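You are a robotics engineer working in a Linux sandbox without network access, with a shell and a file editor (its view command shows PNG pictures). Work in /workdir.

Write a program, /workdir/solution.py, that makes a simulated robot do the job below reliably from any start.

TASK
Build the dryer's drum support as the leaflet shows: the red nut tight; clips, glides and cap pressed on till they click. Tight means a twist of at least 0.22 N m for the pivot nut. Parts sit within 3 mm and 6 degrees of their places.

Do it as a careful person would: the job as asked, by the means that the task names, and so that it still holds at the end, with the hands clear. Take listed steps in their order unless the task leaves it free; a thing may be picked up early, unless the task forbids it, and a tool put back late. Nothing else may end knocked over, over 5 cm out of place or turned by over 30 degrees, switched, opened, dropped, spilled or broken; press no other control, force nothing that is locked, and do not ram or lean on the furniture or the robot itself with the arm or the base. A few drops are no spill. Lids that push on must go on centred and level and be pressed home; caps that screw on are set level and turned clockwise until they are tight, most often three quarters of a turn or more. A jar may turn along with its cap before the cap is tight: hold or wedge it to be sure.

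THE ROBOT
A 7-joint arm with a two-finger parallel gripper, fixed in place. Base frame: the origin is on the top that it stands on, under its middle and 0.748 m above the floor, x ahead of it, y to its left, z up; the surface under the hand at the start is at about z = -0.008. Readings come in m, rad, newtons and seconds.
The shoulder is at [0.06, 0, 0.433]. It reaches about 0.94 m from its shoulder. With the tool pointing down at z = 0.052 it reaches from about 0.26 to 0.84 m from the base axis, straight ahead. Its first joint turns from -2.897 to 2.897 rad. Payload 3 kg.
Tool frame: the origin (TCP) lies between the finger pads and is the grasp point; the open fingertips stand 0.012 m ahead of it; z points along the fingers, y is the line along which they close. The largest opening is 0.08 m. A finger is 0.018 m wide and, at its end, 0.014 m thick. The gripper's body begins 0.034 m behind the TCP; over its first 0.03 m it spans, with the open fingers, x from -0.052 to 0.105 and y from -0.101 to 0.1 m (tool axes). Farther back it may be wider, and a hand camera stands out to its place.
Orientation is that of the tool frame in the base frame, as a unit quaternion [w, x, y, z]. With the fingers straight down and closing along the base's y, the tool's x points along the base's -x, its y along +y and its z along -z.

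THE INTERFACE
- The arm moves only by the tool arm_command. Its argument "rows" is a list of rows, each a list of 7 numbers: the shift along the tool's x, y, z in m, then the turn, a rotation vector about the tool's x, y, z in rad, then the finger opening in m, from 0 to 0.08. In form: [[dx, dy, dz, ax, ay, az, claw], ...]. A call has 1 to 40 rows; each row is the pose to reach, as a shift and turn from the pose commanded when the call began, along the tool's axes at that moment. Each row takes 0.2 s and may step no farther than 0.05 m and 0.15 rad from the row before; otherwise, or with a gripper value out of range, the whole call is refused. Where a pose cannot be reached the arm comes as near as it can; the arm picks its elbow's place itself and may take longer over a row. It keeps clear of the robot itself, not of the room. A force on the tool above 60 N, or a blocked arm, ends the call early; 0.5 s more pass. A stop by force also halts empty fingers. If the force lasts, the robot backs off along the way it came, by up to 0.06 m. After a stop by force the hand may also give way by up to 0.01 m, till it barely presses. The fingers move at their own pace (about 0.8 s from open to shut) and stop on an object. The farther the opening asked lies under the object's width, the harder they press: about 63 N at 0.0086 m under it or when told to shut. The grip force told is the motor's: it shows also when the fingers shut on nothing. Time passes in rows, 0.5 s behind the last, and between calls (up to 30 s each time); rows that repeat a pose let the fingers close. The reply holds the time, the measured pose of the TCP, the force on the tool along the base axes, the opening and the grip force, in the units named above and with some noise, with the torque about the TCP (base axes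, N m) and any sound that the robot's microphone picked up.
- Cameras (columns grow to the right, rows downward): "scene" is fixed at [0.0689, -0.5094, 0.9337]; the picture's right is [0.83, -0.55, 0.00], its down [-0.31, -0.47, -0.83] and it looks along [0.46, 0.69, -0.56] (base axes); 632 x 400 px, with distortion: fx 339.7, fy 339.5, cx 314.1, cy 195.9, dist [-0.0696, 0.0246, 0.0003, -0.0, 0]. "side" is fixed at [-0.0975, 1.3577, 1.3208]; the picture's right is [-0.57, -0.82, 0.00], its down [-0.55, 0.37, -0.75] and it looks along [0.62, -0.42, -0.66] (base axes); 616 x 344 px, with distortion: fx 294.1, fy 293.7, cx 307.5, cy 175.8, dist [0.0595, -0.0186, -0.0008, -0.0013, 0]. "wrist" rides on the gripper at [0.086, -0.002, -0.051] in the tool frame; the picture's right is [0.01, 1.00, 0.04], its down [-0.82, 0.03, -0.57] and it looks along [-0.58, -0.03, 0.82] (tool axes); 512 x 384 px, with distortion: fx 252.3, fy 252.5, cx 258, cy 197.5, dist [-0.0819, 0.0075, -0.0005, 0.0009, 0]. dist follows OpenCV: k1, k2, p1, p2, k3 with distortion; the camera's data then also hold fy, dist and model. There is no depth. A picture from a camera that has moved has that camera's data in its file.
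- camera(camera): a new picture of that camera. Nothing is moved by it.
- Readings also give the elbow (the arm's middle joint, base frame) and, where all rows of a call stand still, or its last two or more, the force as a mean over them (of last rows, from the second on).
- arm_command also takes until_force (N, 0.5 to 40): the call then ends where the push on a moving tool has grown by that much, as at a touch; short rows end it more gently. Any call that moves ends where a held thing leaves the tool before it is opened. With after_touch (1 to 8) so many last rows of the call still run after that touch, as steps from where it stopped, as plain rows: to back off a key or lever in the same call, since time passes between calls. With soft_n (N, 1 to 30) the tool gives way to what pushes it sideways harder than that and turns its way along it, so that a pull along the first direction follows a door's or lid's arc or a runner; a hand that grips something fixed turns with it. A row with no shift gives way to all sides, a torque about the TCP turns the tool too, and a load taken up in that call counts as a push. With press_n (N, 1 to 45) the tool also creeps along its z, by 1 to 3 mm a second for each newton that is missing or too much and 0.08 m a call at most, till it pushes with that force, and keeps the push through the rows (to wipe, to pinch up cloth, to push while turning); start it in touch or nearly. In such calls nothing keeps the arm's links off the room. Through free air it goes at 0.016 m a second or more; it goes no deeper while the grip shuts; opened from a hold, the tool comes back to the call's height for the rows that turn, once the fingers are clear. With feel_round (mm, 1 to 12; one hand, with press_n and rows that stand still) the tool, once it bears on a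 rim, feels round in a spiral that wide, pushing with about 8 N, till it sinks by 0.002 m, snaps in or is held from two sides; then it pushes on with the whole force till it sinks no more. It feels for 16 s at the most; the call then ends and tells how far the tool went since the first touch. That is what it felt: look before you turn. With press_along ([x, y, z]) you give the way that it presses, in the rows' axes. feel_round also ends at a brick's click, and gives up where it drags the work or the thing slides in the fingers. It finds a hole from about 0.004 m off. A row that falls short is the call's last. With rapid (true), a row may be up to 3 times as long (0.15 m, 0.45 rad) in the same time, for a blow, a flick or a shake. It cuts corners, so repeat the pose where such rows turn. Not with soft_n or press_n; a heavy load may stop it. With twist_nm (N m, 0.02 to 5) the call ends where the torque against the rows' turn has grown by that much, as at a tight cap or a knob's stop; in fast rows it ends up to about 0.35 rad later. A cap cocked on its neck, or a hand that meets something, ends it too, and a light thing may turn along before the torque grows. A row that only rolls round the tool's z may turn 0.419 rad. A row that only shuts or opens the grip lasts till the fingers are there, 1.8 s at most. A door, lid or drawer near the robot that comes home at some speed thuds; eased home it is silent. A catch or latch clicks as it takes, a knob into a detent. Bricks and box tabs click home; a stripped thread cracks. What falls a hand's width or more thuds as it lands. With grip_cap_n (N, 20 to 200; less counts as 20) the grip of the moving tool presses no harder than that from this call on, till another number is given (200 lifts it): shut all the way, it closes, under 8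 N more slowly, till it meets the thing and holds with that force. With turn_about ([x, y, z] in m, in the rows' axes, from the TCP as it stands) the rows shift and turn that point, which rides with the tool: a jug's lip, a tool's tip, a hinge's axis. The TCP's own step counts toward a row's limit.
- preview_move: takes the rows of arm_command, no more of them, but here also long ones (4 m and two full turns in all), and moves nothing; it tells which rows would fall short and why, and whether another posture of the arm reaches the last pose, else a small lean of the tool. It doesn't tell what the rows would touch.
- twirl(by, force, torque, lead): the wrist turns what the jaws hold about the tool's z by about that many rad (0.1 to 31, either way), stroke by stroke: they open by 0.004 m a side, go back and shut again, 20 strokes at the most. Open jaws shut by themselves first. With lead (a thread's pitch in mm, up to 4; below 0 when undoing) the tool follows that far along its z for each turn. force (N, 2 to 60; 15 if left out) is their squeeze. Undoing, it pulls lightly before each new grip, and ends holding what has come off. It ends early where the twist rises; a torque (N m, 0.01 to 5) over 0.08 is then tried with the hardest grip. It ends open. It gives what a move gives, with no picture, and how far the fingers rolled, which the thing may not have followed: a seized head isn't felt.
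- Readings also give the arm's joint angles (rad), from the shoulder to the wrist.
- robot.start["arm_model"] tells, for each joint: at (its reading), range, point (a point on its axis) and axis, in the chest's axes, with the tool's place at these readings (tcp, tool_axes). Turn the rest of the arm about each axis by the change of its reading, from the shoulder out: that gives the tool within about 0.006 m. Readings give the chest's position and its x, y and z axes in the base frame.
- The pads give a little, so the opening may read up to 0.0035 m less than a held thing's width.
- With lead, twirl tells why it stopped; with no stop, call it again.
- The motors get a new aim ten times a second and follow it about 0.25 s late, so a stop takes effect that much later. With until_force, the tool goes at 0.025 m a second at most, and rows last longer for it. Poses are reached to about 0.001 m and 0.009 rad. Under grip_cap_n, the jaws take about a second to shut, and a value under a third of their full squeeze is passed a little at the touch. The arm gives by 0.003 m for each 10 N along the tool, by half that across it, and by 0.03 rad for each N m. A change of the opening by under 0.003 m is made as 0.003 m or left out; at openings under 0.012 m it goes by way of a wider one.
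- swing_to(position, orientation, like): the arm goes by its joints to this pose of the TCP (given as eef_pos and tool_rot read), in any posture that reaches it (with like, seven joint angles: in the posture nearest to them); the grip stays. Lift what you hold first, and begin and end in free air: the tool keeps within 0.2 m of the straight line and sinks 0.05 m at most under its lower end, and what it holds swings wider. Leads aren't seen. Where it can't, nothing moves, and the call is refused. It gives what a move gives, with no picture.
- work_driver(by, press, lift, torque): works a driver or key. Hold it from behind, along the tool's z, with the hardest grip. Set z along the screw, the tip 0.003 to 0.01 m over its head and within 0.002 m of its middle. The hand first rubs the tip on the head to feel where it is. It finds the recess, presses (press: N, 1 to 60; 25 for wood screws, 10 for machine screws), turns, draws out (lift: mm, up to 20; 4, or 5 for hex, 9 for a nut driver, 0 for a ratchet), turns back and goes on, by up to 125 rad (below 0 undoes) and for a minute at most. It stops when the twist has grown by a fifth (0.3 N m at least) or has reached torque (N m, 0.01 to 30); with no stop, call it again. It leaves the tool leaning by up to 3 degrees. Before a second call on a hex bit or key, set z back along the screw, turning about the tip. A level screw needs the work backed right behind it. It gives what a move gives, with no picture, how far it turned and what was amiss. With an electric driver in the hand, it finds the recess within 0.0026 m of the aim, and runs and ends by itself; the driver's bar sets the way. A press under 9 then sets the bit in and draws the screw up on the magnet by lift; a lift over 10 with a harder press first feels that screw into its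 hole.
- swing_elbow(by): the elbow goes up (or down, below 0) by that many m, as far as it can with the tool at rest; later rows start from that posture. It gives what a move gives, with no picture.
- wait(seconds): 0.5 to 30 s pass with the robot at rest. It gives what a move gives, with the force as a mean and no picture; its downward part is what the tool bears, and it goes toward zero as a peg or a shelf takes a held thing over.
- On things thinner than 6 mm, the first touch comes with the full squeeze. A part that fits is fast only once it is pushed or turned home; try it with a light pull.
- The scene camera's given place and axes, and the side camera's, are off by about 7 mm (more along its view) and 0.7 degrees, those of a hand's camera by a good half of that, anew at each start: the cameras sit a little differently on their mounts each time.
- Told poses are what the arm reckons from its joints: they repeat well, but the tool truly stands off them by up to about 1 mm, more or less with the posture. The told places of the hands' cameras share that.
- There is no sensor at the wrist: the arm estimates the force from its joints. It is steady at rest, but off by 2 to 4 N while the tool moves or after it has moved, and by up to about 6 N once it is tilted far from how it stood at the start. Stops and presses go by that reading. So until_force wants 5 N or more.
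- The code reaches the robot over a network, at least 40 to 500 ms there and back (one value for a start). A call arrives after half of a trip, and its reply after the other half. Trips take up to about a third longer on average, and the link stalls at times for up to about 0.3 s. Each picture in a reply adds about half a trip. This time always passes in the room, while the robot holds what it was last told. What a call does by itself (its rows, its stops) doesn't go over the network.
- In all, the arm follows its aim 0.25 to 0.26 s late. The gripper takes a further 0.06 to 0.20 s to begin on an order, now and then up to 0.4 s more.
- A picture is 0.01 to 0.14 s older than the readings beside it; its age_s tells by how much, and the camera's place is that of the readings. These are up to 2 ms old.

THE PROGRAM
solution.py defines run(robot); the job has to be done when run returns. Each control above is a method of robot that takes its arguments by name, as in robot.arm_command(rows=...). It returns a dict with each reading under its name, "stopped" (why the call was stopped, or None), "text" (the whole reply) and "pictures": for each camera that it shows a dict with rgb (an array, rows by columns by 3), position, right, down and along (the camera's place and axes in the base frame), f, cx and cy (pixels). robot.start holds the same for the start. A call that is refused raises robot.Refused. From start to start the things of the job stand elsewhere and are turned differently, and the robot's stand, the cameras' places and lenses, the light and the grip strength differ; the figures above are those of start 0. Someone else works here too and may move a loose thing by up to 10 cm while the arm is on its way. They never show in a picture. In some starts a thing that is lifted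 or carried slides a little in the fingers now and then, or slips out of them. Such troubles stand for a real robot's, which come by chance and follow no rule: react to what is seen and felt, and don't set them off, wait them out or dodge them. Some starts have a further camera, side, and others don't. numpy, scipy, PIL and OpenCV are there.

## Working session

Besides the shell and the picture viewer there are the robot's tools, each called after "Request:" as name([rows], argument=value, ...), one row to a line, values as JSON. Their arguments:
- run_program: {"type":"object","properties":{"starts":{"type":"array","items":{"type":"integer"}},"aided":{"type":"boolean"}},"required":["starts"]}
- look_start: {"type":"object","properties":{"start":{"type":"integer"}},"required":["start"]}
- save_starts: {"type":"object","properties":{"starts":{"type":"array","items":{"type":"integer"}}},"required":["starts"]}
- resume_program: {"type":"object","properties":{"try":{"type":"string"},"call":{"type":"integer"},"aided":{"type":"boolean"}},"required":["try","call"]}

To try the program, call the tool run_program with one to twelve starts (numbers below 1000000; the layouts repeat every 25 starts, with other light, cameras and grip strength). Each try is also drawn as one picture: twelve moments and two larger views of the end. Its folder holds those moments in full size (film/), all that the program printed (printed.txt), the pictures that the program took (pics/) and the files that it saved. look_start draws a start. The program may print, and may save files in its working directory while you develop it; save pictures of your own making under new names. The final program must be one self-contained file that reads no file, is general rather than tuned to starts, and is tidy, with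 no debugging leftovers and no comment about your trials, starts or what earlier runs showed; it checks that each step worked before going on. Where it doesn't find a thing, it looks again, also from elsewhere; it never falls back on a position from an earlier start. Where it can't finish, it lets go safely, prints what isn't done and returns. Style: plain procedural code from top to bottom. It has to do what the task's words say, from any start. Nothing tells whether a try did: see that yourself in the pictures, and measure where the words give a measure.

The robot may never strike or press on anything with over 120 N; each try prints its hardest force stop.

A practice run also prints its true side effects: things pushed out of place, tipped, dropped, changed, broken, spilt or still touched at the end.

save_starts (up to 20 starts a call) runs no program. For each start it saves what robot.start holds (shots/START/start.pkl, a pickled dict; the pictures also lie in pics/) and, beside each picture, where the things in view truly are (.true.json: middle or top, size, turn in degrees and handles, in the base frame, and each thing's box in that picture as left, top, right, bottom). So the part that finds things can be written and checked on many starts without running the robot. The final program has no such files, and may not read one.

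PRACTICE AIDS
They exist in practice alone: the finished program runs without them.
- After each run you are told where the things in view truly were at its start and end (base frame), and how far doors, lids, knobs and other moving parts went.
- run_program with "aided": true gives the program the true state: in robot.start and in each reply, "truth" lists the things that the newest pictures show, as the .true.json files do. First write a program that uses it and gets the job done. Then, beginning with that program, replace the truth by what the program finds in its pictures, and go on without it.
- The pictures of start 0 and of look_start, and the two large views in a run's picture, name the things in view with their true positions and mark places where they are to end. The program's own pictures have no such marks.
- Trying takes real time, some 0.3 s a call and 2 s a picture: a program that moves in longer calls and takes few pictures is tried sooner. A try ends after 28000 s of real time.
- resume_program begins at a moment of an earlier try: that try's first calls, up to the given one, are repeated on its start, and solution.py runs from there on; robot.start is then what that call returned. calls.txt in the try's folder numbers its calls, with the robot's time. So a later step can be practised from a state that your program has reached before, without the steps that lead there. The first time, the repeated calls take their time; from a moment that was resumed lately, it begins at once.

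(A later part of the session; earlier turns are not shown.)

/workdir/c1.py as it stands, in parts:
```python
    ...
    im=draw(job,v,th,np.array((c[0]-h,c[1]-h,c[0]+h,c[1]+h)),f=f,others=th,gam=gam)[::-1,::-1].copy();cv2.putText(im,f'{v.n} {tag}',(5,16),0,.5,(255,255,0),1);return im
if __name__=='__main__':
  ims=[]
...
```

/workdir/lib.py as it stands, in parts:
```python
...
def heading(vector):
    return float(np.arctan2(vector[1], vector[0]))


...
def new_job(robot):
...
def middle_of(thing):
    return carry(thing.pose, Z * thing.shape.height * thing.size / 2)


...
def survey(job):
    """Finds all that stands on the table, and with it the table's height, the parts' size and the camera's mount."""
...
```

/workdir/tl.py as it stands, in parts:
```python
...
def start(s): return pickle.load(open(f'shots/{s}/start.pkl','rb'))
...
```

Request:
run_program(starts=[1011,2002,3003,4004,5005,6007,7008,8010,9013,10014,11001,12023])

```text
start 1011: the program ran to its end; ended at 707 s after 322 calls; force stops 0; side effects: none; picture: runs/022_start1011/film.png
truly, at the start (base frame, m): drum support bracket middle [0.539, 0.03, 0.034], turned -19.0 degrees; idler arm middle [0.538, 0.19, 0.02], turned 171.0 degrees; idler pulley middle [0.666, 0.145, 0.012], turned 19.0 degrees; brass spacer middle [0.301, 0.136, 0.007], turned 148.0 degrees; drum roller middle [0.366, 0.253, 0.015], turned 152.0 degrees; fiber washer middle [0.226, 0.121, 0.01], turned 164.0 degrees; brass spacer middle [0.306, 0.266, 0.007], turned -158.0 degrees; drum roller middle [0.296, -0.024, 0.012], turned 131.0 degrees; fiber washer middle [0.213, 0.056, 0.01], turned 151.0 degrees; pivot nut middle [0.754, 0.015, 0.009], turned -104.0 degrees; axle cap middle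 [0.716, -0.147, 0.0], turned -7.0 degrees; triangle clip middle [0.851, -0.016, 0.006], turned 38.0 degrees; drum glide middle [0.853, -0.075, 0.01], turned -102.0 degrees; triangle clip middle [0.787, 0.091, 0.006], turned -38.0 degrees; drum glide middle [0.783, -0.171, 0.0], turned -98.0 degrees; orange t-shirt middle [0.092, 0.316, 0.028], its own corners (two of the hem, then the upper outer ends) [[0.17, 0.301, -0.003], [0.098, 0.311, -0.003], [0.068, 0.423, -0.003], [0.127, 0.228, -0.003]], the middle of its top edge [0.016, 0.358, 0.001], 20% lying open
truly, at the end (base frame, m): drum support bracket middle [0.539, 0.03, 0.034], turned -19.0 degrees; idler arm middle [0.529, -0.008, 0.033], turned -19.0 degrees; idler pulley middle [0.57, -0.022, 0.032], turned 14.0 degrees; drum roller middle [0.64, 0.024, 0.039], turned 87.0 degrees; fiber washer middle [0.457, 0.088, 0.055], turned 162.0 degrees; drum roller middle [0.457, 0.088, 0.039], turned -71.0 degrees; fiber washer middle [0.64, 0.024, 0.055], turned 130.0 degrees; pivot nut middle [0.487, 0.007, 0.03], turned -38.0 degrees; axle cap middle [0.57, -0.023, 0.05], turned -28.0 degrees; triangle clip middle [0.642, 0.022, 0.061], turned -139.0 degrees; drum glide middle [0.579, 0.065, 0.023], turned 161.0 degrees; triangle clip middle [0.458, 0.091, 0.061], turned -20.0 degrees; drum glide middle [0.53, 0.082, 0.023], turned -19.0 degrees; green work board middle [0.539, 0.082, 0.0], turned -14.0 degrees; drum support leaflet middle [0.725, 0.356, 0.125], turned -22.0 degrees
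The nut bore a twist of 0.36 N m.
The drum support is built.

start 2002: the program ran to its end; ended at 685 s after 341 calls; force stops 0; side effects: none; picture: runs/022_start2002/film.png
truly, at the start (base frame, m): drum support bracket middle [0.424, 0.238, 0.037], turned -125.0 degrees; idler arm middle [0.596, 0.186, 0.021], turned 56.0 degrees; idler pulley middle [0.515, 0.022, 0.007], turned 42.0 degrees; brass spacer middle [0.587, 0.4, 0.006], turned -127.0 degrees; drum roller middle [0.649, 0.305, 0.016], turned 119.0 degrees; fiber washer middle [0.608, 0.469, 0.01], turned 81.0 degrees; brass spacer middle [0.708, 0.47, -0.003], turned 108.0 degrees; drum roller middle [0.457, 0.501, 0.006], turned -116.0 degrees; fiber washer middle [0.556, 0.513, 0.01], turned -128.0 degrees; pivot nut middle [0.303, 0.025, 0.009], turned -8.0 degrees; axle cap middle [0.183, 0.094, -0.001], turned -132.0 degrees; triangle clip middle [0.209, -0.071, -0.005], turned 59.0 degrees; drum glide middle [0.252, 0.039, 0.009], turned 104.0 degrees; triangle clip middle [0.364, -0.173, -0.005], turned 13.0 degrees; drum glide middle [0.193, 0.161, 0.0], turned -105.0 degrees; green work board middle [0.462, 0.211, -0.001], turned -125.0 degrees
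truly, at the end (base frame, m): drum support bracket middle [0.424, 0.238, 0.037], turned -125.0 degrees; idler arm middle [0.387, 0.261, 0.035], turned -125.0 degrees; idler pulley middle [0.359, 0.221, 0.034], turned 114.0 degrees; brass spacer middle [0.512, 0.309, 0.021], turned -147.0 degrees; drum roller middle [0.512, 0.309, 0.042], turned 143.0 degrees; fiber washer middle [0.512, 0.309, 0.06], turned 120.0 degrees; drum roller middle [0.387, 0.133, 0.042], turned -106.0 degrees; fiber washer middle [0.387, 0.132, 0.06], turned 152.0 degrees; pivot nut middle [0.415, 0.301, 0.032], turned 118.0 degrees; axle cap middle [0.358, 0.221, 0.054], turned -92.0 degrees; triangle clip middle [0.514, 0.307, 0.066], turned -125.0 degrees; drum glide middle [0.483, 0.232, 0.024], turned 55.0 degrees; triangle clip middle [0.384, 0.131, 0.066], turned 115.0 degrees; drum glide middle [0.449, 0.185, 0.024], turned -125.0 degrees; green work board middle [0.462, 0.211, -0.001], turned -125.0 degrees
The nut bore a twist of 0.41 N m.
The drum support is built.

start 3003: the program ran to its end; ended at 722 s after 322 calls; force stops 0; side effects: none; picture: runs/022_start3003/film.png
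truly, at the start (base frame, m): drum support bracket middle [0.484, 0.196, 0.041], turned -45.0 degrees; idler arm middle [0.543, 0.435, 0.027], turned -51.0 degrees; idler pulley middle [0.438, 0.423, 0.017], turned -119.0 degrees; brass spacer middle [0.127, 0.402, 0.012], turned 169.0 degrees; drum roller middle [0.271, 0.402, 0.021], turned 156.0 degrees; fiber washer middle [0.155, 0.243, 0.015], turned -165.0 degrees; brass spacer middle [0.196, 0.44, 0.002], turned -18.0 degrees; drum roller middle [0.275, 0.156, 0.021], turned -144.0 degrees; fiber washer middle [0.164, 0.177, 0.015], turned 160.0 degrees; pivot nut middle [0.693, 0.359, 0.014], turned -171.0 degrees; axle cap middle [0.786, 0.223, 0.004], turned 4.0 degrees; triangle clip middle [0.734, 0.379, 0.01], turned 178.0 degrees; drum glide middle [0.686, 0.201, 0.005], turned -69.0 degrees; triangle clip middle [0.727, 0.421, 0.01], turned 105.0 degrees; drum glide middle [0.793, 0.182, 0.005], turned -8.0 degrees; orange t-shirt middle [-0.042, 0.363, 0.031], its own corners (two of the hem, then the upper outer ends) [[0.036, 0.38, 0.001], [-0.034, 0.36, 0.001], [-0.106, 0.452, 0.0], [0.025, 0.295, 0.0]], the middle of its top edge [-0.128, 0.372, 0.004], 20% lying open
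truly, at the end (base frame, m): drum support bracket middle [0.485, 0.195, 0.041], turned -45.0 degrees; idler arm middle [0.455, 0.161, 0.039], turned -45.0 degrees; idler pulley middle [0.491, 0.125, 0.036], turned -150.0 degrees; brass spacer middle [0.587, 0.139, 0.023], turned 51.0 degrees; drum roller middle [0.587, 0.139, 0.045], turned 140.0 degrees; fiber washer middle [0.587, 0.137, 0.063], turned 166.0 degrees; brass spacer middle [0.427, 0.298, 0.028], turned -70.0 degrees; drum roller middle [0.427, 0.297, 0.05], turned -143.0 degrees; fiber washer middle [0.427, 0.296, 0.068], turned 158.0 degrees; pivot nut middle [0.419, 0.197, 0.036], turned 101.0 degrees; axle cap middle [0.491, 0.124, 0.057], turned -71.0 degrees; triangle clip middle [0.428, 0.293, 0.075], turned -165.0 degrees; drum glide middle [0.501, 0.254, 0.03], turned -45.0 degrees; triangle clip middle [0.584, 0.138, 0.07], turned 75.0 degrees; drum glide middle [0.544, 0.212, 0.028], turned -45.0 degrees; green work board middle [0.464, 0.322, 0.004], turned 9.0 degrees
Setback: the washer has slipped out of the fingers.
The nut bore a twist of 0.37 N m.
The drum support is built.

start 4004: the program ran to its end; ended at 903 s after 354 calls; force stops 0; side effects: none; picture: runs/022_start4004/film.png
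truly, at the start (base frame, m): drum support bracket middle [0.504, 0.066, 0.036], turned -21.0 degrees; idler arm middle [0.451, 0.315, 0.021], turned -20.0 degrees; idler pulley middle [0.745, 0.281, 0.007], turned -10.0 degrees; brass spacer middle [0.241, 0.397, -0.003], turned 79.0 degrees; drum roller middle [0.612, 0.268, 0.016], turned 63.0 degrees; fiber washer middle [0.201, 0.212, 0.01], turned 154.0 degrees; brass spacer middle [0.233, 0.267, 0.007], turned 101.0 degrees; drum roller middle [0.264, 0.136, 0.016], turned 33.0 degrees; fiber washer middle [0.184, 0.147, 0.01], turned 159.0 degrees; pivot nut middle [0.676, 0.158, 0.009], turned -176.0 degrees; axle cap middle [0.661, -0.042, -0.001], turned -46.0 degrees; triangle clip middle [0.757, 0.196, 0.005], turned 50.0 degrees; drum glide middle [0.697, 0.028, 0.01], turned -64.0 degrees; triangle clip middle [0.835, 0.133, 0.005], turned 30.0 degrees; drum glide middle [0.814, 0.032, 0.01], turned -133.0 degrees; green work board middle [0.509, 0.174, -0.001], turned -13.0 degrees
truly, at the end (base frame, m): drum support bracket middle [0.504, 0.065, 0.036], turned -21.0 degrees; idler arm middle [0.491, 0.022, 0.033], turned -21.0 degrees; idler pulley middle [0.537, 0.004, 0.032], turned -106.0 degrees; brass spacer middle [0.619, 0.055, 0.021], turned 123.0 degrees; drum roller middle [0.412, 0.133, 0.044], turned 103.0 degrees; fiber washer middle [0.618, 0.054, 0.06], turned -148.0 degrees; brass spacer middle [0.412, 0.135, 0.022], turned 47.0 degrees; drum roller middle [0.619, 0.054, 0.043], turned -151.0 degrees; fiber washer middle [0.411, 0.133, 0.061], turned 135.0 degrees; pivot nut middle [0.444, 0.041, 0.03], turned -71.0 degrees; axle cap middle [0.538, 0.003, 0.053], turned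 -67.0 degrees; triangle clip middle [0.413, 0.136, 0.068], turned -21.0 degrees; drum glide middle [0.496, 0.125, 0.025], turned -21.0 degrees; triangle clip middle [0.62, 0.057, 0.067], turned -21.0 degrees; drum glide middle [0.551, 0.104, 0.025], turned 159.0 degrees; green work board middle [0.51, 0.174, -0.001], turned -13.0 degrees
Setback: the fingers did not close well on the washer.
Setback: a swing was stopped: the held thing left the tool; the commanded pose is now the measured one.
Setback: the idler arm has slipped out of the fingers.
The nut bore a twist of 0.33 N m.
The drum support is built.

start 5005: the program ran to its end; ended at 872 s after 359 calls; force stops 0; side effects: none; picture: runs/022_start5005/film.png
truly, at the start (base frame, m): drum support bracket middle [0.328, -0.039, 0.044], turned -145.0 degrees; idler arm middle [0.483, -0.136, 0.029], turned 127.0 degrees; idler pulley middle [0.293, -0.211, 0.02], turned -110.0 degrees; brass spacer middle [0.731, 0.018, 0.006], turned -68.0 degrees; drum roller middle [0.56, -0.087, 0.024], turned 33.0 degrees; fiber washer middle [0.594, 0.113, 0.019], turned -138.0 degrees; brass spacer middle [0.686, 0.081, 0.006], turned -165.0 degrees; drum roller middle [0.524, 0.072, 0.024], turned -106.0 degrees; fiber washer middle [0.557, 0.168, 0.019], turned -115.0 degrees; pivot nut middle [0.155, -0.202, 0.018], turned 88.0 degrees; triangle clip middle [0.15, -0.398, 0.004], turned -134.0 degrees; drum glide middle [0.06, -0.269, 0.008], turned -62.0 degrees; triangle clip middle [0.207, -0.268, 0.014], turned 140.0 degrees; drum support leaflet middle [0.603, -0.327, 0.132], turned -145.0 degrees; green work board middle [0.367, -0.081, 0.009], turned -145.0 degrees; orange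 t-shirt middle [0.839, 0.105, 0.035], its own corners (two of the hem, then the upper outer ends) [[0.777, 0.055, 0.005], [0.831, 0.104, 0.005], [0.936, 0.052, 0.005], [0.75, 0.136, 0.005]], the middle of its top edge [0.921, 0.134, 0.008], 20% lying open
truly, at the end (base frame, m): drum support bracket middle [0.328, -0.039, 0.044], turned -145.0 degrees; idler arm middle [0.302, -0.007, 0.043], turned -146.0 degrees; idler pulley middle [0.264, -0.033, 0.042], turned -31.0 degrees; drum roller middle [0.429, -0.004, 0.05], turned 24.0 degrees; fiber washer middle [0.43, -0.005, 0.066], turned -177.0 degrees; drum roller middle [0.26, -0.122, 0.05], turned -77.0 degrees; fiber washer middle [0.26, -0.122, 0.066], turned 26.0 degrees; pivot nut middle [0.341, 0.02, 0.039], turned -34.0 degrees; axle cap middle [0.264, -0.033, 0.061], turned 29.0 degrees; triangle clip middle [0.261, -0.124, 0.072], turned -146.0 degrees; drum glide middle [0.333, -0.095, 0.032], turned -145.0 degrees; triangle clip middle [0.431, -0.007, 0.072], turned -145.0 degrees; drum glide middle [0.379, -0.063, 0.032], turned -145.0 degrees; green work board middle [0.367, -0.081, 0.009], turned -145.0 degrees; drum support leaflet middle [0.603, -0.327, 0.132], turned -145.0 degrees
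Setback: the spacer is no longer where it was.
The nut bore a twist of 0.34 N m.
The drum support is built.

start 6007: the program did not end by itself; ended at 48 s after 23 calls; force stops 0; side effects: none; picture: runs/022_start6007/film.png
truly, at the start (base frame, m): drum support bracket middle [0.444, 0.452, 0.037], turned -61.0 degrees; idler arm middle [0.624, 0.192, 0.023], turned -12.0 degrees; idler pulley middle [0.296, 0.216, 0.017], turned 70.0 degrees; brass spacer middle [0.768, 0.271, 0.012], turned 142.0 degrees; drum roller middle [0.68, 0.253, 0.02], turned -136.0 degrees; fiber washer middle [0.769, 0.368, 0.016], turned -26.0 degrees; brass spacer middle [0.739, 0.187, 0.006], turned 180.0 degrees; drum roller middle [0.605, 0.434, 0.02], turned -169.0 degrees; fiber washer middle [0.768, 0.436, 0.016], turned 180.0 degrees; pivot nut middle [0.297, 0.356, 0.014], turned 179.0 degrees; axle cap middle [0.229, 0.512, 0.004], turned 148.0 degrees; triangle clip middle [0.07, 0.37, 0.001], turned -176.0 degrees; drum glide middle [0.193, 0.355, 0.015], turned 5.0 degrees; triangle clip middle [0.159, 0.314, 0.011], turned 174.0 degrees; drum glide middle [0.197, 0.643, 0.005], turned -40.0 degrees
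truly, at the end (base frame, m): drum support bracket middle [0.444, 0.452, 0.037], turned -61.0 degrees; idler arm middle [0.624, 0.192, 0.023], turned -12.0 degrees; idler pulley middle [0.296, 0.216, 0.017], turned 70.0 degrees; brass spacer middle [0.768, 0.271, 0.012], turned 142.0 degrees; drum roller middle [0.68, 0.253, 0.02], turned -136.0 degrees; fiber washer middle [0.769, 0.368, 0.016], turned -26.0 degrees; brass spacer middle [0.739, 0.187, 0.006], turned 180.0 degrees; drum roller middle [0.605, 0.434, 0.02], turned -169.0 degrees; fiber washer middle [0.768, 0.436, 0.016], turned 180.0 degrees; pivot nut middle [0.297, 0.356, 0.014], turned 179.0 degrees; axle cap middle [0.229, 0.512, 0.004], turned 148.0 degrees; triangle clip middle [0.07, 0.37, 0.001], turned -176.0 degrees; drum glide middle [0.193, 0.355, 0.015], turned 5.0 degrees; triangle clip middle [0.159, 0.314, 0.011], turned 174.0 degrees; drum glide middle [0.197, 0.643, 0.005], turned -40.0 degrees; green work board middle [0.449, 0.339, 0.005], turned 180.0 degrees

start 7008: the program ran to its end; ended at 716 s after 333 calls; force stops 0; side effects: none; picture: runs/022_start7008/film.png
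truly, at the start (base frame, m): drum support bracket middle [0.399, 0.466, 0.032], turned -6.0 degrees; idler arm middle [0.396, 0.18, 0.01], turned 172.0 degrees; idler pulley middle [0.241, 0.248, 0.01], turned -60.0 degrees; brass spacer middle [0.709, 0.241, 0.006], turned 177.0 degrees; drum roller middle [0.517, 0.238, 0.014], turned -158.0 degrees; fiber washer middle [0.721, 0.376, 0.009], turned 1.0 degrees; brass spacer middle [0.667, 0.184, -0.004], turned 171.0 degrees; drum roller middle [0.63, 0.407, 0.014], turned -122.0 degrees; fiber washer middle [0.726, 0.433, 0.009], turned 171.0 degrees; pivot nut middle [0.293, 0.3, 0.008], turned -68.0 degrees; axle cap middle [0.208, 0.525, -0.002], turned 157.0 degrees; triangle clip middle [0.054, 0.369, 0.004], turned -105.0 degrees; drum glide middle [0.076, 0.506, -0.001], turned 18.0 degrees; triangle clip middle [0.139, 0.322, 0.004], turned 21.0 degrees; drum glide middle [0.128, 0.391, 0.009], turned -22.0 degrees; drum support leaflet middle [0.504, 0.043, 0.123], turned 178.0 degrees
truly, at the end (base frame, m): drum support bracket middle [0.398, 0.467, 0.032], turned -5.0 degrees; idler arm middle [0.396, 0.427, 0.032], turned -5.0 degrees; idler pulley middle [0.441, 0.423, 0.032], turned -20.0 degrees; brass spacer middle [0.301, 0.505, 0.016], turned -112.0 degrees; drum roller middle [0.501, 0.486, 0.037], turned -133.0 degrees; fiber washer middle [0.501, 0.488, 0.052], turned 55.0 degrees; brass spacer middle [0.501, 0.486, 0.017], turned 75.0 degrees; drum roller middle [0.301, 0.506, 0.036], turned -111.0 degrees; fiber washer middle [0.301, 0.506, 0.052], turned -179.0 degrees; pivot nut middle [0.352, 0.431, 0.029], turned -130.0 degrees; axle cap middle [0.441, 0.424, 0.05], turned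 151.0 degrees; triangle clip middle [0.503, 0.486, 0.059], turned -126.0 degrees; drum glide middle [0.429, 0.512, 0.019], turned -5.0 degrees; triangle clip middle [0.302, 0.509, 0.058], turned -6.0 degrees; drum glide middle [0.376, 0.517, 0.019], turned -6.0 degrees; green work board middle [0.403, 0.344, -0.001], turned 179.0 degrees
Setback: the hand stopped short of the spacer.
The nut bore a twist of 0.48 N m.
The drum support is built.

start 8010: the program ran to its end; ended at 892 s after 362 calls; force stops 0; side effects: none; picture: runs/022_start8010/film.png
truly, at the start (base frame, m): drum support bracket middle [0.472, 0.146, 0.042], turned -14.0 degrees; idler arm middle [0.581, 0.277, 0.027], turned 31.0 degrees; idler pulley middle [0.694, 0.257, 0.018], turned -55.0 degrees; drum roller middle [0.288, 0.329, 0.022], turned -14.0 degrees; fiber washer middle [0.174, 0.217, 0.017], turned 146.0 degrees; brass spacer middle [0.211, 0.236, 0.014], turned 129.0 degrees; drum roller middle [0.249, 0.175, 0.022], turned -152.0 degrees; fiber washer middle [0.167, 0.147, 0.017], turned 2.0 degrees; pivot nut middle [0.671, 0.157, 0.016], turned 119.0 degrees; axle cap middle [0.758, 0.084, 0.015], turned 24.0 degrees; triangle clip middle [0.854, 0.13, 0.002], turned -89.0 degrees; drum glide middle [0.786, -0.045, 0.007], turned 60.0 degrees; triangle clip middle [0.843, 0.183, 0.009], turned 79.0 degrees; drum glide middle [0.804, 0.073, 0.016], turned -90.0 degrees; drum support leaflet middle [0.586, 0.492, 0.131], turned -3.0 degrees; green work board middle [0.485, 0.189, 0.007], turned -11.0 degrees
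truly, at the end (base frame, m): drum support bracket middle [0.472, 0.145, 0.042], turned -14.0 degrees; idler arm middle [0.465, 0.104, 0.041], turned -14.0 degrees; idler pulley middle [0.51, 0.093, 0.04], turned -73.0 degrees; drum roller middle [0.58, 0.148, 0.048], turned -40.0 degrees; fiber washer middle [0.379, 0.198, 0.064], turned 143.0 degrees; drum roller middle [0.379, 0.199, 0.048], turned -17.0 degrees; fiber washer middle [0.58, 0.148, 0.064], turned -8.0 degrees; pivot nut middle [0.418, 0.116, 0.038], turned -124.0 degrees; axle cap middle [0.51, 0.093, 0.059], turned -20.0 degrees; triangle clip middle [0.576, 0.147, 0.071], turned 106.0 degrees; drum glide middle [0.511, 0.186, 0.03], turned 166.0 degrees; triangle clip middle [0.381, 0.197, 0.071], turned -135.0 degrees; drum glide middle [0.457, 0.199, 0.03], turned -14.0 degrees; green work board middle [0.485, 0.188, 0.007], turned -11.0 degrees; drum support leaflet middle [0.586, 0.492, 0.131], turned -3.0 degrees
Setback: the idler arm has slipped out of the fingers.
The nut bore a twist of 0.26 N m.
Setback: the pulley does not sit well in the fingers.
The drum support is built.

start 9013: the program ran to its end; ended at 702 s after 337 calls; force stops 0; side effects: none; picture: runs/022_start9013/film.png
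truly, at the start (base frame, m): drum support bracket middle [0.544, 0.293, 0.037], turned 88.0 degrees; idler arm middle [0.588, 0.063, 0.024], turned 168.0 degrees; idler pulley middle [0.444, 0.058, 0.014], turned -93.0 degrees; brass spacer middle [0.76, 0.103, 0.009], turned -175.0 degrees; drum roller middle [0.693, 0.113, 0.018], turned -70.0 degrees; fiber washer middle [0.79, 0.19, 0.012], turned -19.0 degrees; brass spacer middle [0.823, 0.078, 0.009], turned 14.0 degrees; drum roller middle [0.724, 0.279, 0.018], turned 178.0 degrees; fiber washer middle [0.798, 0.258, 0.012], turned 166.0 degrees; pivot nut middle [0.437, 0.294, 0.012], turned 47.0 degrees; axle cap middle [0.257, 0.363, 0.002], turned 153.0 degrees; triangle clip middle [0.219, 0.124, 0.008], turned -49.0 degrees; drum glide middle [0.201, 0.335, 0.009], turned 146.0 degrees; triangle clip middle [0.176, 0.073, 0.008], turned -135.0 degrees; drum glide middle [0.166, 0.226, 0.012], turned 119.0 degrees; green work board middle [0.48, 0.178, 0.002], turned 177.0 degrees
truly, at the end (base frame, m): drum support bracket middle [0.546, 0.295, 0.037], turned 87.0 degrees; idler arm middle [0.59, 0.295, 0.036], turned 87.0 degrees; idler pulley middle [0.593, 0.344, 0.034], turned -36.0 degrees; brass spacer middle [0.509, 0.189, 0.023], turned -115.0 degrees; drum roller middle [0.521, 0.404, 0.042], turned -27.0 degrees; fiber washer middle [0.521, 0.403, 0.058], turned 53.0 degrees; brass spacer middle [0.522, 0.404, 0.02], turned 62.0 degrees; drum roller middle [0.509, 0.19, 0.045], turned -170.0 degrees; fiber washer middle [0.509, 0.19, 0.062], turned 147.0 degrees; pivot nut middle [0.586, 0.246, 0.033], turned -10.0 degrees; axle cap middle [0.592, 0.344, 0.054], turned 105.0 degrees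; triangle clip middle [0.506, 0.19, 0.068], turned 87.0 degrees; drum glide middle [0.493, 0.269, 0.025], turned -93.0 degrees; triangle clip middle [0.523, 0.406, 0.065], turned -34.0 degrees; drum glide middle [0.497, 0.326, 0.024], turned -93.0 degrees; green work board middle [0.481, 0.178, 0.002], turned 177.0 degrees
The nut bore a twist of 0.41 N m.
The drum support is built.

start 10014: the program ran to its end; ended at 538 s after 182 calls; force stops 0; side effects: none; picture: runs/022_start10014/film.png
truly, at the start (base frame, m): drum support bracket middle [0.452, -0.152, 0.041], turned 121.0 degrees; idler arm middle [0.599, 0.004, 0.026], turned -77.0 degrees; idler pulley middle [0.683, -0.193, 0.017], turned 102.0 degrees; brass spacer middle [0.377, 0.094, 0.012], turned 112.0 degrees; drum roller middle [0.447, 0.127, 0.021], turned -13.0 degrees; fiber washer middle [0.268, 0.075, 0.015], turned -9.0 degrees; brass spacer middle [0.354, 0.239, 0.002], turned -165.0 degrees; drum roller middle [0.322, 0.011, 0.021], turned 107.0 degrees; fiber washer middle [0.23, 0.03, 0.015], turned 137.0 degrees; pivot nut middle [0.549, -0.326, 0.005], turned 109.0 degrees; axle cap middle [0.693, -0.253, 0.014], turned -155.0 degrees; triangle clip middle [0.839, -0.153, 0.008], turned 70.0 degrees; drum glide middle [0.704, -0.425, 0.005], turned -122.0 degrees; triangle clip middle [0.791, -0.113, 0.006], turned 145.0 degrees; drum glide middle [0.668, -0.382, 0.004], turned -20.0 degrees; green work board middle [0.526, -0.084, 0.005], turned -38.0 degrees
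truly, at the end (base frame, m): drum support bracket middle [0.452, -0.152, 0.041], turned 121.0 degrees; idler arm middle [0.599, 0.004, 0.026], turned -77.0 degrees; idler pulley middle [0.683, -0.193, 0.017], turned 102.0 degrees; brass spacer middle [0.48, -0.255, 0.026], turned 111.0 degrees; drum roller middle [0.447, 0.127, 0.021], turned -13.0 degrees; fiber washer middle [0.268, 0.075, 0.015], turned -9.0 degrees; brass spacer middle [0.354, 0.239, 0.002], turned -165.0 degrees; drum roller middle [0.322, 0.011, 0.021], turned 107.0 degrees; fiber washer middle [0.23, 0.03, 0.015], turned 137.0 degrees; pivot nut middle [0.549, -0.326, 0.005], turned 109.0 degrees; axle cap middle [0.693, -0.253, 0.014], turned -155.0 degrees; triangle clip middle [0.839, -0.153, 0.008], turned 70.0 degrees; drum glide middle [0.396, -0.154, 0.029], turned 121.0 degrees; drum glide middle [0.424, -0.201, 0.029], turned 121.0 degrees; orange t-shirt middle [0.21, 0.313, 0.032], its own corners (two of the hem, then the upper outer ends) [[0.275, 0.268, 0.002], [0.213, 0.306, 0.002], [0.231, 0.421, 0.001], [0.206, 0.218, 0.001]], the middle of its top edge [0.158, 0.382, 0.005], 20% lying open; drum support leaflet middle [0.599, 0.234, 0.129], turned -37.0 degrees
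Setback: there is no room to take the spacer.
Setback: there is no room to take the spacer.
Setback: there is no room to take the spacer.
Setback: there is no room to take the spacer.
Setback: there is no room to take the spacer.
Setback: there is no room to take the spacer.
Setback: there is no room to take the spacer.
Setback: there is no room to take the spacer.
Setback: there is no room to take the spacer.
Setback: there is no room to take the spacer.
Setback: there is no room to take the spacer.
Setback: there is no room to take the spacer.
Not done: spacer, roller, roller, washer, washer, clip, clip, idler arm, nut, pulley, cap

start 11001: the program ran to its end; ended at 773 s after 364 calls; force stops 0; side effects: none; picture: runs/022_start11001/film.png
truly, at the start (base frame, m): drum support bracket middle [0.514, 0.416, 0.035], turned -56.0 degrees; idler arm middle [0.565, 0.206, 0.022], turned 159.0 degrees; idler pulley middle [0.368, 0.241, 0.013], turned -49.0 degrees; brass spacer middle [0.846, 0.096, -0.002], turned -10.0 degrees; drum roller middle [0.694, 0.191, 0.017], turned -108.0 degrees; fiber washer middle [0.806, 0.288, 0.011], turned 161.0 degrees; brass spacer middle [0.796, 0.145, 0.008], turned 87.0 degrees; drum roller middle [0.746, 0.354, 0.017], turned 114.0 degrees; fiber washer middle [0.813, 0.352, 0.011], turned -7.0 degrees; pivot nut middle [0.309, 0.297, 0.01], turned -75.0 degrees; axle cap middle [0.162, 0.484, 0.0], turned -45.0 degrees; triangle clip middle [0.125, 0.24, -0.003], turned -4.0 degrees; drum glide middle [0.253, 0.368, 0.011], turned 92.0 degrees; triangle clip middle [0.248, 0.219, 0.006], turned -12.0 degrees; drum glide middle [0.177, 0.368, 0.011], turned 34.0 degrees
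truly, at the end (base frame, m): drum support bracket middle [0.514, 0.419, 0.035], turned -56.0 degrees; idler arm middle [0.48, 0.394, 0.035], turned -56.0 degrees; idler pulley middle [0.507, 0.354, 0.036], turned -73.0 degrees; brass spacer middle [0.598, 0.347, 0.023], turned 11.0 degrees; drum roller middle [0.597, 0.349, 0.044], turned -78.0 degrees; fiber washer middle [0.597, 0.35, 0.06], turned 165.0 degrees; brass spacer middle [0.48, 0.523, 0.015], turned 161.0 degrees; drum roller middle [0.48, 0.524, 0.036], turned 162.0 degrees; fiber washer middle [0.48, 0.525, 0.052], turned 11.0 degrees; pivot nut middle [0.454, 0.433, 0.03], turned 171.0 degrees; axle cap middle [0.507, 0.356, 0.055], turned -161.0 degrees; triangle clip middle [0.595, 0.351, 0.067], turned 63.0 degrees; drum glide middle [0.54, 0.47, 0.02], turned 124.0 degrees; triangle clip middle [0.483, 0.527, 0.059], turned -56.0 degrees; drum glide middle [0.571, 0.423, 0.022], turned -57.0 degrees; green work board middle [0.507, 0.282, 0.001], turned 175.0 degrees
The nut bore a twist of 0.19 N m.
The nut bore a twist of 0.31 N m.
The drum support is built.

start 12023: the program ran to its end; ended at 749 s after 344 calls; force stops 0; side effects: none; picture: runs/022_start12023/film.png
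truly, at the start (base frame, m): drum support bracket middle [0.491, 0.148, 0.04], turned -3.0 degrees; idler arm middle [0.485, 0.294, 0.024], turned 149.0 degrees; idler pulley middle [0.612, 0.311, 0.015], turned 14.0 degrees; brass spacer middle [0.223, 0.34, 0.01], turned 174.0 degrees; drum roller middle [0.345, 0.349, 0.019], turned -72.0 degrees; fiber washer middle [0.164, 0.205, 0.012], turned -7.0 degrees; brass spacer middle [0.175, 0.305, 0.01], turned 63.0 degrees; drum roller middle [0.26, 0.137, 0.019], turned -72.0 degrees; fiber washer middle [0.157, 0.14, 0.012], turned -179.0 degrees; pivot nut middle [0.644, 0.007, 0.003], turned 27.0 degrees; axle cap middle [0.783, -0.007, 0.002], turned -172.0 degrees; triangle clip middle [0.772, 0.193, 0.008], turned 25.0 degrees; drum glide middle [0.73, 0.06, 0.013], turned -145.0 degrees; triangle clip middle [0.827, 0.285, 0.008], turned -157.0 degrees; drum glide middle [0.785, 0.06, 0.013], turned 133.0 degrees; green work board middle [0.486, 0.2, 0.002], turned -7.0 degrees
truly, at the end (base frame, m): drum support bracket middle [0.491, 0.148, 0.04], turned -3.0 degrees; idler arm middle [0.492, 0.104, 0.039], turned -3.0 degrees; idler pulley middle [0.542, 0.102, 0.038], turned 10.0 degrees; brass spacer middle [0.384, 0.185, 0.024], turned 140.0 degrees; drum roller middle [0.384, 0.186, 0.046], turned -104.0 degrees; fiber washer middle [0.384, 0.185, 0.063], turned 5.0 degrees; brass spacer middle [0.602, 0.174, 0.024], turned 78.0 degrees; drum roller middle [0.602, 0.174, 0.046], turned -135.0 degrees; fiber washer middle [0.602, 0.174, 0.063], turned 177.0 degrees; pivot nut middle [0.442, 0.107, 0.035], turned 178.0 degrees; axle cap middle [0.542, 0.102, 0.058], turned -113.0 degrees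; triangle clip middle [0.384, 0.188, 0.07], turned -3.0 degrees; drum glide middle [0.465, 0.202, 0.027], turned -4.0 degrees; triangle clip middle [0.602, 0.177, 0.07], turned -4.0 degrees; drum glide middle [0.523, 0.199, 0.027], turned -3.0 degrees; green work board middle [0.487, 0.2, 0.002], turned -7.0 degrees
Setback: the clip has slipped out of the fingers.
The nut bore a twist of 0.32 N m.
The drum support is built.
```

```bash
cd /workdir; ls runs/022_start6007 runs/022_start6007/pics | head -40; cat runs/022_start6007/printed.txt | tail -30; tail -n 5 runs/022_start6007/calls.txt; ls runs/022_start10014/pics | wc -l; cat runs/022_start10014/pics/$(ls runs/022_start10014/pics | grep json | tail -1); cat tl.py
```

```text
runs/022_start6007:
calls.txt
film
film.png
pics
printed.txt
solution.py

runs/022_start6007/pics:
000_scene.json
000_scene.png
000_side.json
000_side.png
000_wrist.json
000_wrist.png
003_wrist.json
003_wrist.png
006_wrist.json
006_wrist.png
009_wrist.json
009_wrist.png
011_wrist.json
011_wrist.png
014_wrist.json
014_wrist.png
017_wrist.json
017_wrist.png
019_wrist.json
019_wrist.png
022_wrist.json
022_wrist.png
025_wrist.json
025_wrist.png
027_wrist.json
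027_wrist.png
030_wrist.json
030_wrist.png
19 40.3 s camera
20 43.6 s swing_to
21 44.0 s camera
22 47.3 s swing_to
23 47.7 s camera
114
{"position": [0.3359, 0.2457, 0.3556], "right": [-0.7599, 0.6476, -0.0568], "down": [0.6487, 0.7611, -0.0007], "along": [0.0428, -0.0374, -0.9984], "f": 254.7, "cx": 259.8, "cy": 183.8, "fy": 253.5, "dist": [-0.0478, 0.008, -0.0001, 0.0006, 0], "model": "radial", "age_s": 0.033}import pickle,json,glob,numpy as np,cv2
def truth(s):
    out={}
    for f in sorted(glob.glob(f'shots/{s}/pics/*.true.json')):
        for t in json.load(open(f))['things']:
            out[(t['name'],tuple(t['centre']))]=t
    return list(out.values())
def start(s): return pickle.load(open(f'shots/{s}/start.pkl','rb'))
def grid(ims,n):
    h=max(i.shape[0] for i in ims);w=max(i.shape[1] for i in ims)
    r=(len(ims)+n-1)//n
    G=np.zeros((r*h,n*w,3),np.uint8)
    for k,i in enumerate(ims):
        if i.ndim==2: i=np.dstack([i]*3)
        G[k//n*h:k//n*h+i.shape[0],k%n*w:k%n*w+i.shape[1]]=i
    return G
def save(n,im): cv2.imwrite('/workdir/v/'+n+'.png',im[...,::-1] if im.ndim==3 else im)
def proj(c,P):
    P=np.asarray(P,float);Rc=np.array([c['right'],c['down'],c['along']])
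    X=(P-c['position'])@Rc.T
    x=X[...,0]/X[...,2];y=X[...,1]/X[...,2];r=x*x+y*y;k1,k2,p1,p2,_=c['dist'];g=1+k1*r+k2*r*r
    return np.stack([c['f']*(x*g+2*p1*x*y+p2*(r+2*x*x))+c['cx'],c['fy']*(y*g+p1*(r+2*y*y)+2*p2*x*y)+c['cy']],-1)
def draw(job,view,things,box=None,f=4,others=(),gam=1.0,dots=True):
    import lib
    if box is None:
        p=np.vstack([lib.project(job,view,lib.carry(t.pose,t.shape.corners*t.size)) for t in things]);c=(p.min(0)+p.max(0))/2;h=(p.max(0)-p.min(0)).max()/2*1.15+4
        box=(c[0]-h,c[1]-h,c[0]+h,c[1]+h)
    if f>20: f=f/(box[2]-box[0])
    M=np.array([[f,0,-box[0]*f],[0,f,-box[1]*f]])
    im=cv2.warpAffine((255*(view.rgb/255.)**gam).astype(np.uint8),M,(int(round((box[2]-box[0])*f)),int(round((box[3]-box[1])*f))),flags=cv2.INTER_CUBIC)
    for t in things if dots else []:
        for p in lib.seen_edges(job,view,t,others).pixels:
            q=np.rint((p-box[:2])*f).astype(int)
            if 0<=q[0]<im.shape[1] and 0<=q[1]<im.shape[0]: im[q[1],q[0]]=(0,255,255) if t.kind not in('bracket','leaflet','basket','glide','pulley') else (255,0,0)
    return im
def survey(s):
    import lib
    st,log,T=pickle.load(open(sorted(glob.glob(f'/workdir/runs/*start{s}/survey.pkl'))[-1],'rb'))
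    return lib.new_job(lib.Record(start=st)),log,T
KIND={'drum support bracket':'bracket','idler arm':'idler arm','idler pulley':'pulley','drum roller':'roller','fiber washer':'washer','brass spacer':'spacer','pivot nut':'nut','axle cap':'cap','triangle clip':'clip','drum glide':'glide','green work board':'board','drum support leaflet':'leaflet'}
SV=[100,101,102,103,104,105,106,107,109,110,112,113,114,119,120,121]
def calibrated(s):
    import lib
    job,V,T=survey(s);job.mount,job.table,job.white,th=pickle.load(open('/workdir/cal.pkl','rb'))[s]
    job.things=[lib.new_thing(*t) for t in th];job.board,job.bracket,job.leaflet=job.things[1:4];job.scale=job.bracket.size[0]
    return job,V,T
def rundir(r):
    return r if '/' in str(r) else sorted(glob.glob(f'/workdir/runs/*{r}'))[-1]
def runlog(r):
    d=rundir(r);st,log=pickle.load(open(d+'/log.pkl','rb'))
    for n,p in st['pictures'].items(): p['rgb']=cv2.imread(f'{d}/pics/000_{n}.png')[...,::-1].copy()
    return d,st,log
def picture(d,log,n):
    p=dict(log[n-1][2]['pictures']['wrist']);p['rgb']=cv2.imread(sorted(glob.glob(d+'/pics/*_wrist.png'),key=lambda f:int(f.split('/')[-1].split('_')[0]))[sum(l[0]=='camera' for l in log[:n])])[...,::-1].copy();return p
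def kept(r):
    import lib
    d,st,log=runlog(r);job=lib.new_job(lib.Record(start=st));out=[]
    for tag,n,tool,gap,mount,th in pickle.load(open(d+'/keep.pkl','rb')):
        job.mount=mount;job.gap=gap
        out.append((tag,n,lib.make_view(job,picture(d,log,n),True),[lib.new_thing(*t) for t in th]))
    return job,out
```

Request:
save_starts(starts=[6007,10014])

```text
shots/6007: start.pkl, pics/000_scene.true.json, pics/000_wrist.true.json, pics/000_side.true.json
shots/10014: start.pkl, pics/000_scene.true.json, pics/000_wrist.true.json, pics/000_side.true.json
```

```bash
cd /workdir && cat > rp.py <<'E'
# replay of a final-build run's pictures (survey)
import sys,glob,json,pickle,time,resource,numpy as np,cv2,lib
from lib import *
def pics(d):
    for f in sorted(glob.glob(d+'/pics/*_wrist.png'),key=lambda f:int(f.split('/')[-1].split('_')[0]))[1:]:
        p=json.load(open(f[:-3]+'json')); p['rgb']=cv2.imread(f)[...,::-1].copy(); yield p
def replay(d):
    P=list(pics(d)); it=iter(P)
    robot=Record(start=pickle.load(open(f"shots/{d.split('start')[-1]}/start.pkl",'rb')),camera=lambda camera:{'pictures':{'wrist':next(it)}})
    job=new_job(robot); g,m=lib.go_to_best,lib.move
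    lib.go_to_best=lambda *a,**k:True; lib.move=lambda *a,**k:None
    survey(job); lib.go_to_best,lib.move=g,m
    return job,P
if __name__=='__main__':
    job,P=replay(sys.argv[1])
    print(time.process_time(),resource.getrusage(0).ru_maxrss/1e3,'MB')
    for t in job.things: print(t.kind,middle_of(t).round(3),round(np.degrees(heading(t.pose[:3,0]))),t.size.round(2))
E
timeout 500 python3 -W ignore rp.py runs/022_start6007; free -m; nproc; dmesg 2>/dev/null | tail -5; ls -l --time-style=full-iso runs/022_start6007 runs/022_start6007/pics | cut -c30- | head -14; ls -ld --time-style=full-iso runs/022*/calls.txt | cut -c30-
```

```text
21.257065528 473.916 MB
stand [0.   0.   0.75] 0 [1. 1. 1.]
board [0.45  0.34  0.001] 180 [1.04 1.02 1.  ]
leaflet [0.544 0.03  0.13 ] 178 [1. 1. 1.]
bracket [0.444 0.453 0.038] -60 [0.92 0.92 0.92]
basket [0.938 0.208 0.059] 180 [0.98 1.03 1.06]
idler arm [0.625 0.194 0.023] -12 [0.92 0.92 0.92]
roller [0.681 0.254 0.02 ] 0 [0.92 0.92 0.92]
roller [0.606 0.435 0.021] -1 [0.92 0.92 0.92]
clip [0.159 0.318 0.011] 24 [0.92 0.92 0.92]
clip [0.07  0.374 0.   ] 35 [0.92 0.92 0.92]
spacer [0.768 0.272 0.012] 0 [0.92 0.92 0.92]
spacer [0.739 0.188 0.007] 0 [0.92 0.92 0.92]
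nut [0.297 0.357 0.015] 0 [0.92 0.92 0.92]
washer [0.768 0.437 0.016] 0 [0.92 0.92 0.92]
washer [0.77  0.369 0.016] 0 [0.92 0.92 0.92]
pulley [0.296 0.218 0.017] 0 [0.92 0.92 0.92]
glide [0.193 0.357 0.015] 5 [0.92 0.92 0.92]
glide [0.197 0.645 0.005] 141 [0.92 0.92 0.92]
cap [0.229 0.513 0.004] 0 [0.92 0.92 0.92]
stick [0.768 0.437 0.01 ] 180 [1. 1. 1.]
stick [0.77  0.369 0.011] 180 [1. 1. 1.]
               total        used        free      shared  buff/cache   available
Mem:            3983         394        3463          13         348        3588
Swap:              0           0           0
2


404 1970-01-01 00:00:00.000000000 +0000 calls.txt
096 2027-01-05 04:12:23.151223450 +0000 film
849 1970-01-01 00:00:00.000000000 +0000 film.png
096 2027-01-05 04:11:07.760923391 +0000 pics
  0 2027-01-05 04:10:17.839218165 +0000 printed.txt
657 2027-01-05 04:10:17.500783172 +0000 solution.py



74 1970-01-01 00:00:00.000000000 +0000 000_scene.json
81 1970-01-01 00:00:00.000000000 +0000 000_scene.png
77 1970-01-01 00:00:00.000000000 +0000 000_side.json
 1970-01-01 00:00:00.000000000 +0000 runs/022_start10014/calls.txt
 1970-01-01 00:00:00.000000000 +0000 runs/022_start1011/calls.txt
 1970-01-01 00:00:00.000000000 +0000 runs/022_start11001/calls.txt
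 1970-01-01 00:00:00.000000000 +0000 runs/022_start12023/calls.txt
 1970-01-01 00:00:00.000000000 +0000 runs/022_start2002/calls.txt
 1970-01-01 00:00:00.000000000 +0000 runs/022_start3003/calls.txt
 1970-01-01 00:00:00.000000000 +0000 runs/022_start4004/calls.txt
 1970-01-01 00:00:00.000000000 +0000 runs/022_start5005/calls.txt
 1970-01-01 00:00:00.000000000 +0000 runs/022_start6007/calls.txt
 1970-01-01 00:00:00.000000000 +0000 runs/022_start7008/calls.txt
 1970-01-01 00:00:00.000000000 +0000 runs/022_start8010/calls.txt
 1970-01-01 00:00:00.000000000 +0000 runs/022_start9013/calls.txt
```

View /workdir/v/a.png

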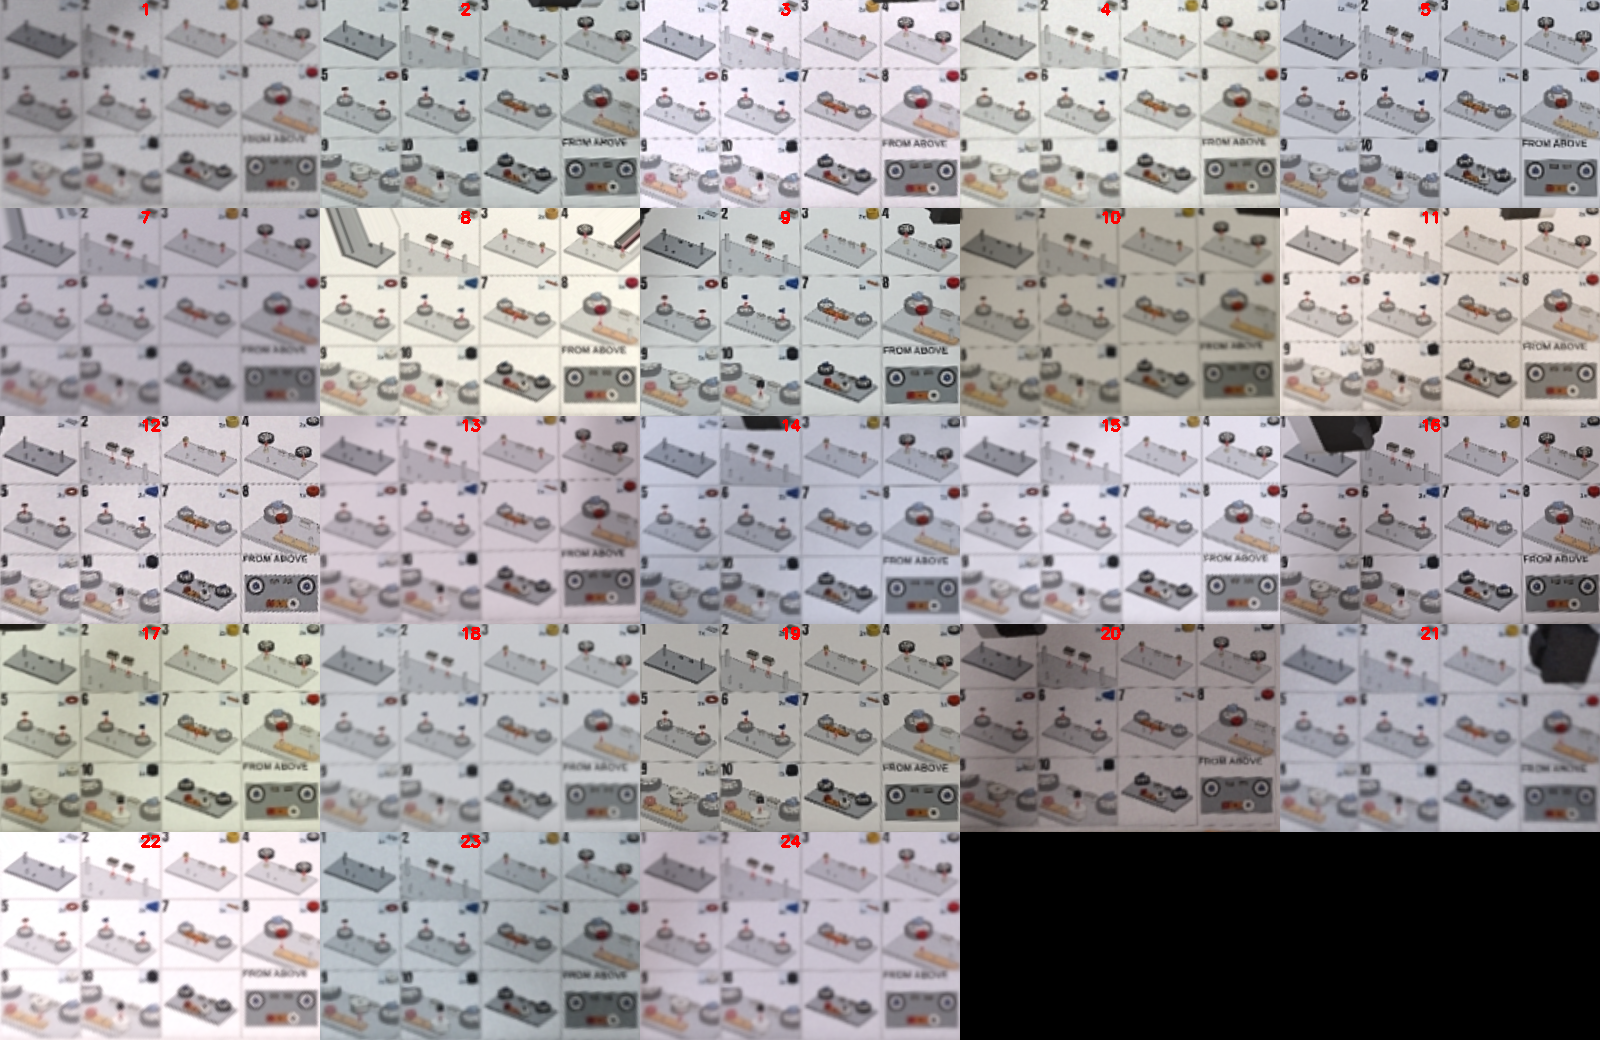

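```bash
cd /workdir && sed -i 's/(0,0,512,384),1)/(0,0,512,384),1.0)/' q1.py && python3 -W ignore q1.py >/dev/null; python3 - <<'E'
import pickle,numpy as np,glob
for d in sorted(glob.glob('/workdir/runs/0*/marks.pkl')):
    M=pickle.load(open(d,'rb'))
    if not M: continue
    for k,p,s,_ in M[min(3,len(M)-1)][5]:
        if k=='basket': print(d.split('/')[3][9:],int(d.split('/')[3][9:])%25,p[:2,3].round(3),round(np.degrees(np.arctan2(p[1,0],p[0,0]))),s.round(2),end=' | ')
E
```

```text
106 6 [ 0.886 -0.43 ] 149 [0.97 1.04 1.01] | 101 1 [0.984 0.105] 175 [0.88 0.96 0.93] | 102 2 [0.852 0.536] -126 [1.02 1.08 1.05] | 105 5 [0.841 0.093] -145 [1.01 0.97 0.97] | 107 7 [0.939 0.206] 179 [0.99 1.03 1.05] | 114 14 [0.208 0.308] -38 [0.91 0.97 0.98] | 123 23 [0.016 0.387] -7 [0.99 0.98 1.07] | 126 1 [0.984 0.106] 175 [0.88 0.96 0.94] | 127 2 [0.851 0.535] -126 [1.01 1.07 1.05] | 128 3 [-0.04   0.372] 9 [0.89 1.08 1.03] | 129 4 [0.06  0.412] -13 [0.88 0.96 1.03] | 132 7 [0.938 0.206] 179 [0.99 1.03 1.03] | 139 14 [0.219 0.319] -38 [0.9  1.07 0.99] | 133 8 [0.889 0.205] 179 [1.02 0.96 1.05] | 134 9 [-0.122  0.41 ] 13 [0.99 1.02 1.  ] | 135 10 [0.029 0.408] -11 [0.96 0.94 1.05] | 136 11 [0.097 0.326] -14 [0.99 1.03 0.97] | 137 12 [0.895 0.399] -166 [0.89 1.03 0.96] | 138 13 [0.963 0.019] 177 [0.99 0.97 1.02] | 140 15 [ 0.954 -0.046] 167 [0.88 1.02 1.01] | 141 16 [0.219 0.304] -41 [0.9  1.03 0.98] | 142 17 [0.002 0.421] -7 [0.93 1.03 1.09] | 143 18 [0.991 0.031] 170 [0.9  1.02 1.02] | 144 19 [0.948 0.088] -149 [0.92 1.01 1.08] | 145 20 [0.076 0.396] -12 [0.91 1.03 1.08] | 146 21 [0.059 0.385] -11 [0.99 1.03 1.03] | 147 22 [0.934 0.087] 172 [0.88 1.   1.03] | 149 24 [-0.031  0.393] 3 [0.98 1.03 1.07] | 165 15 [ 0.954 -0.047] 167 [0.88 1.02 1.01] | 150 0 [0.012 0.369] -4 [0.94 0.98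 0.99] | 152 2 [0.851 0.535] -125 [1.01 1.07 1.08] | 156 6 [ 0.877 -0.423] 149 [0.87 1.04 0.99] | 159 9 [-0.124  0.409] 13 [1.   1.02 1.  ] | 161 11 [0.099 0.324] -14 [0.98 1.01 1.06] | 
```

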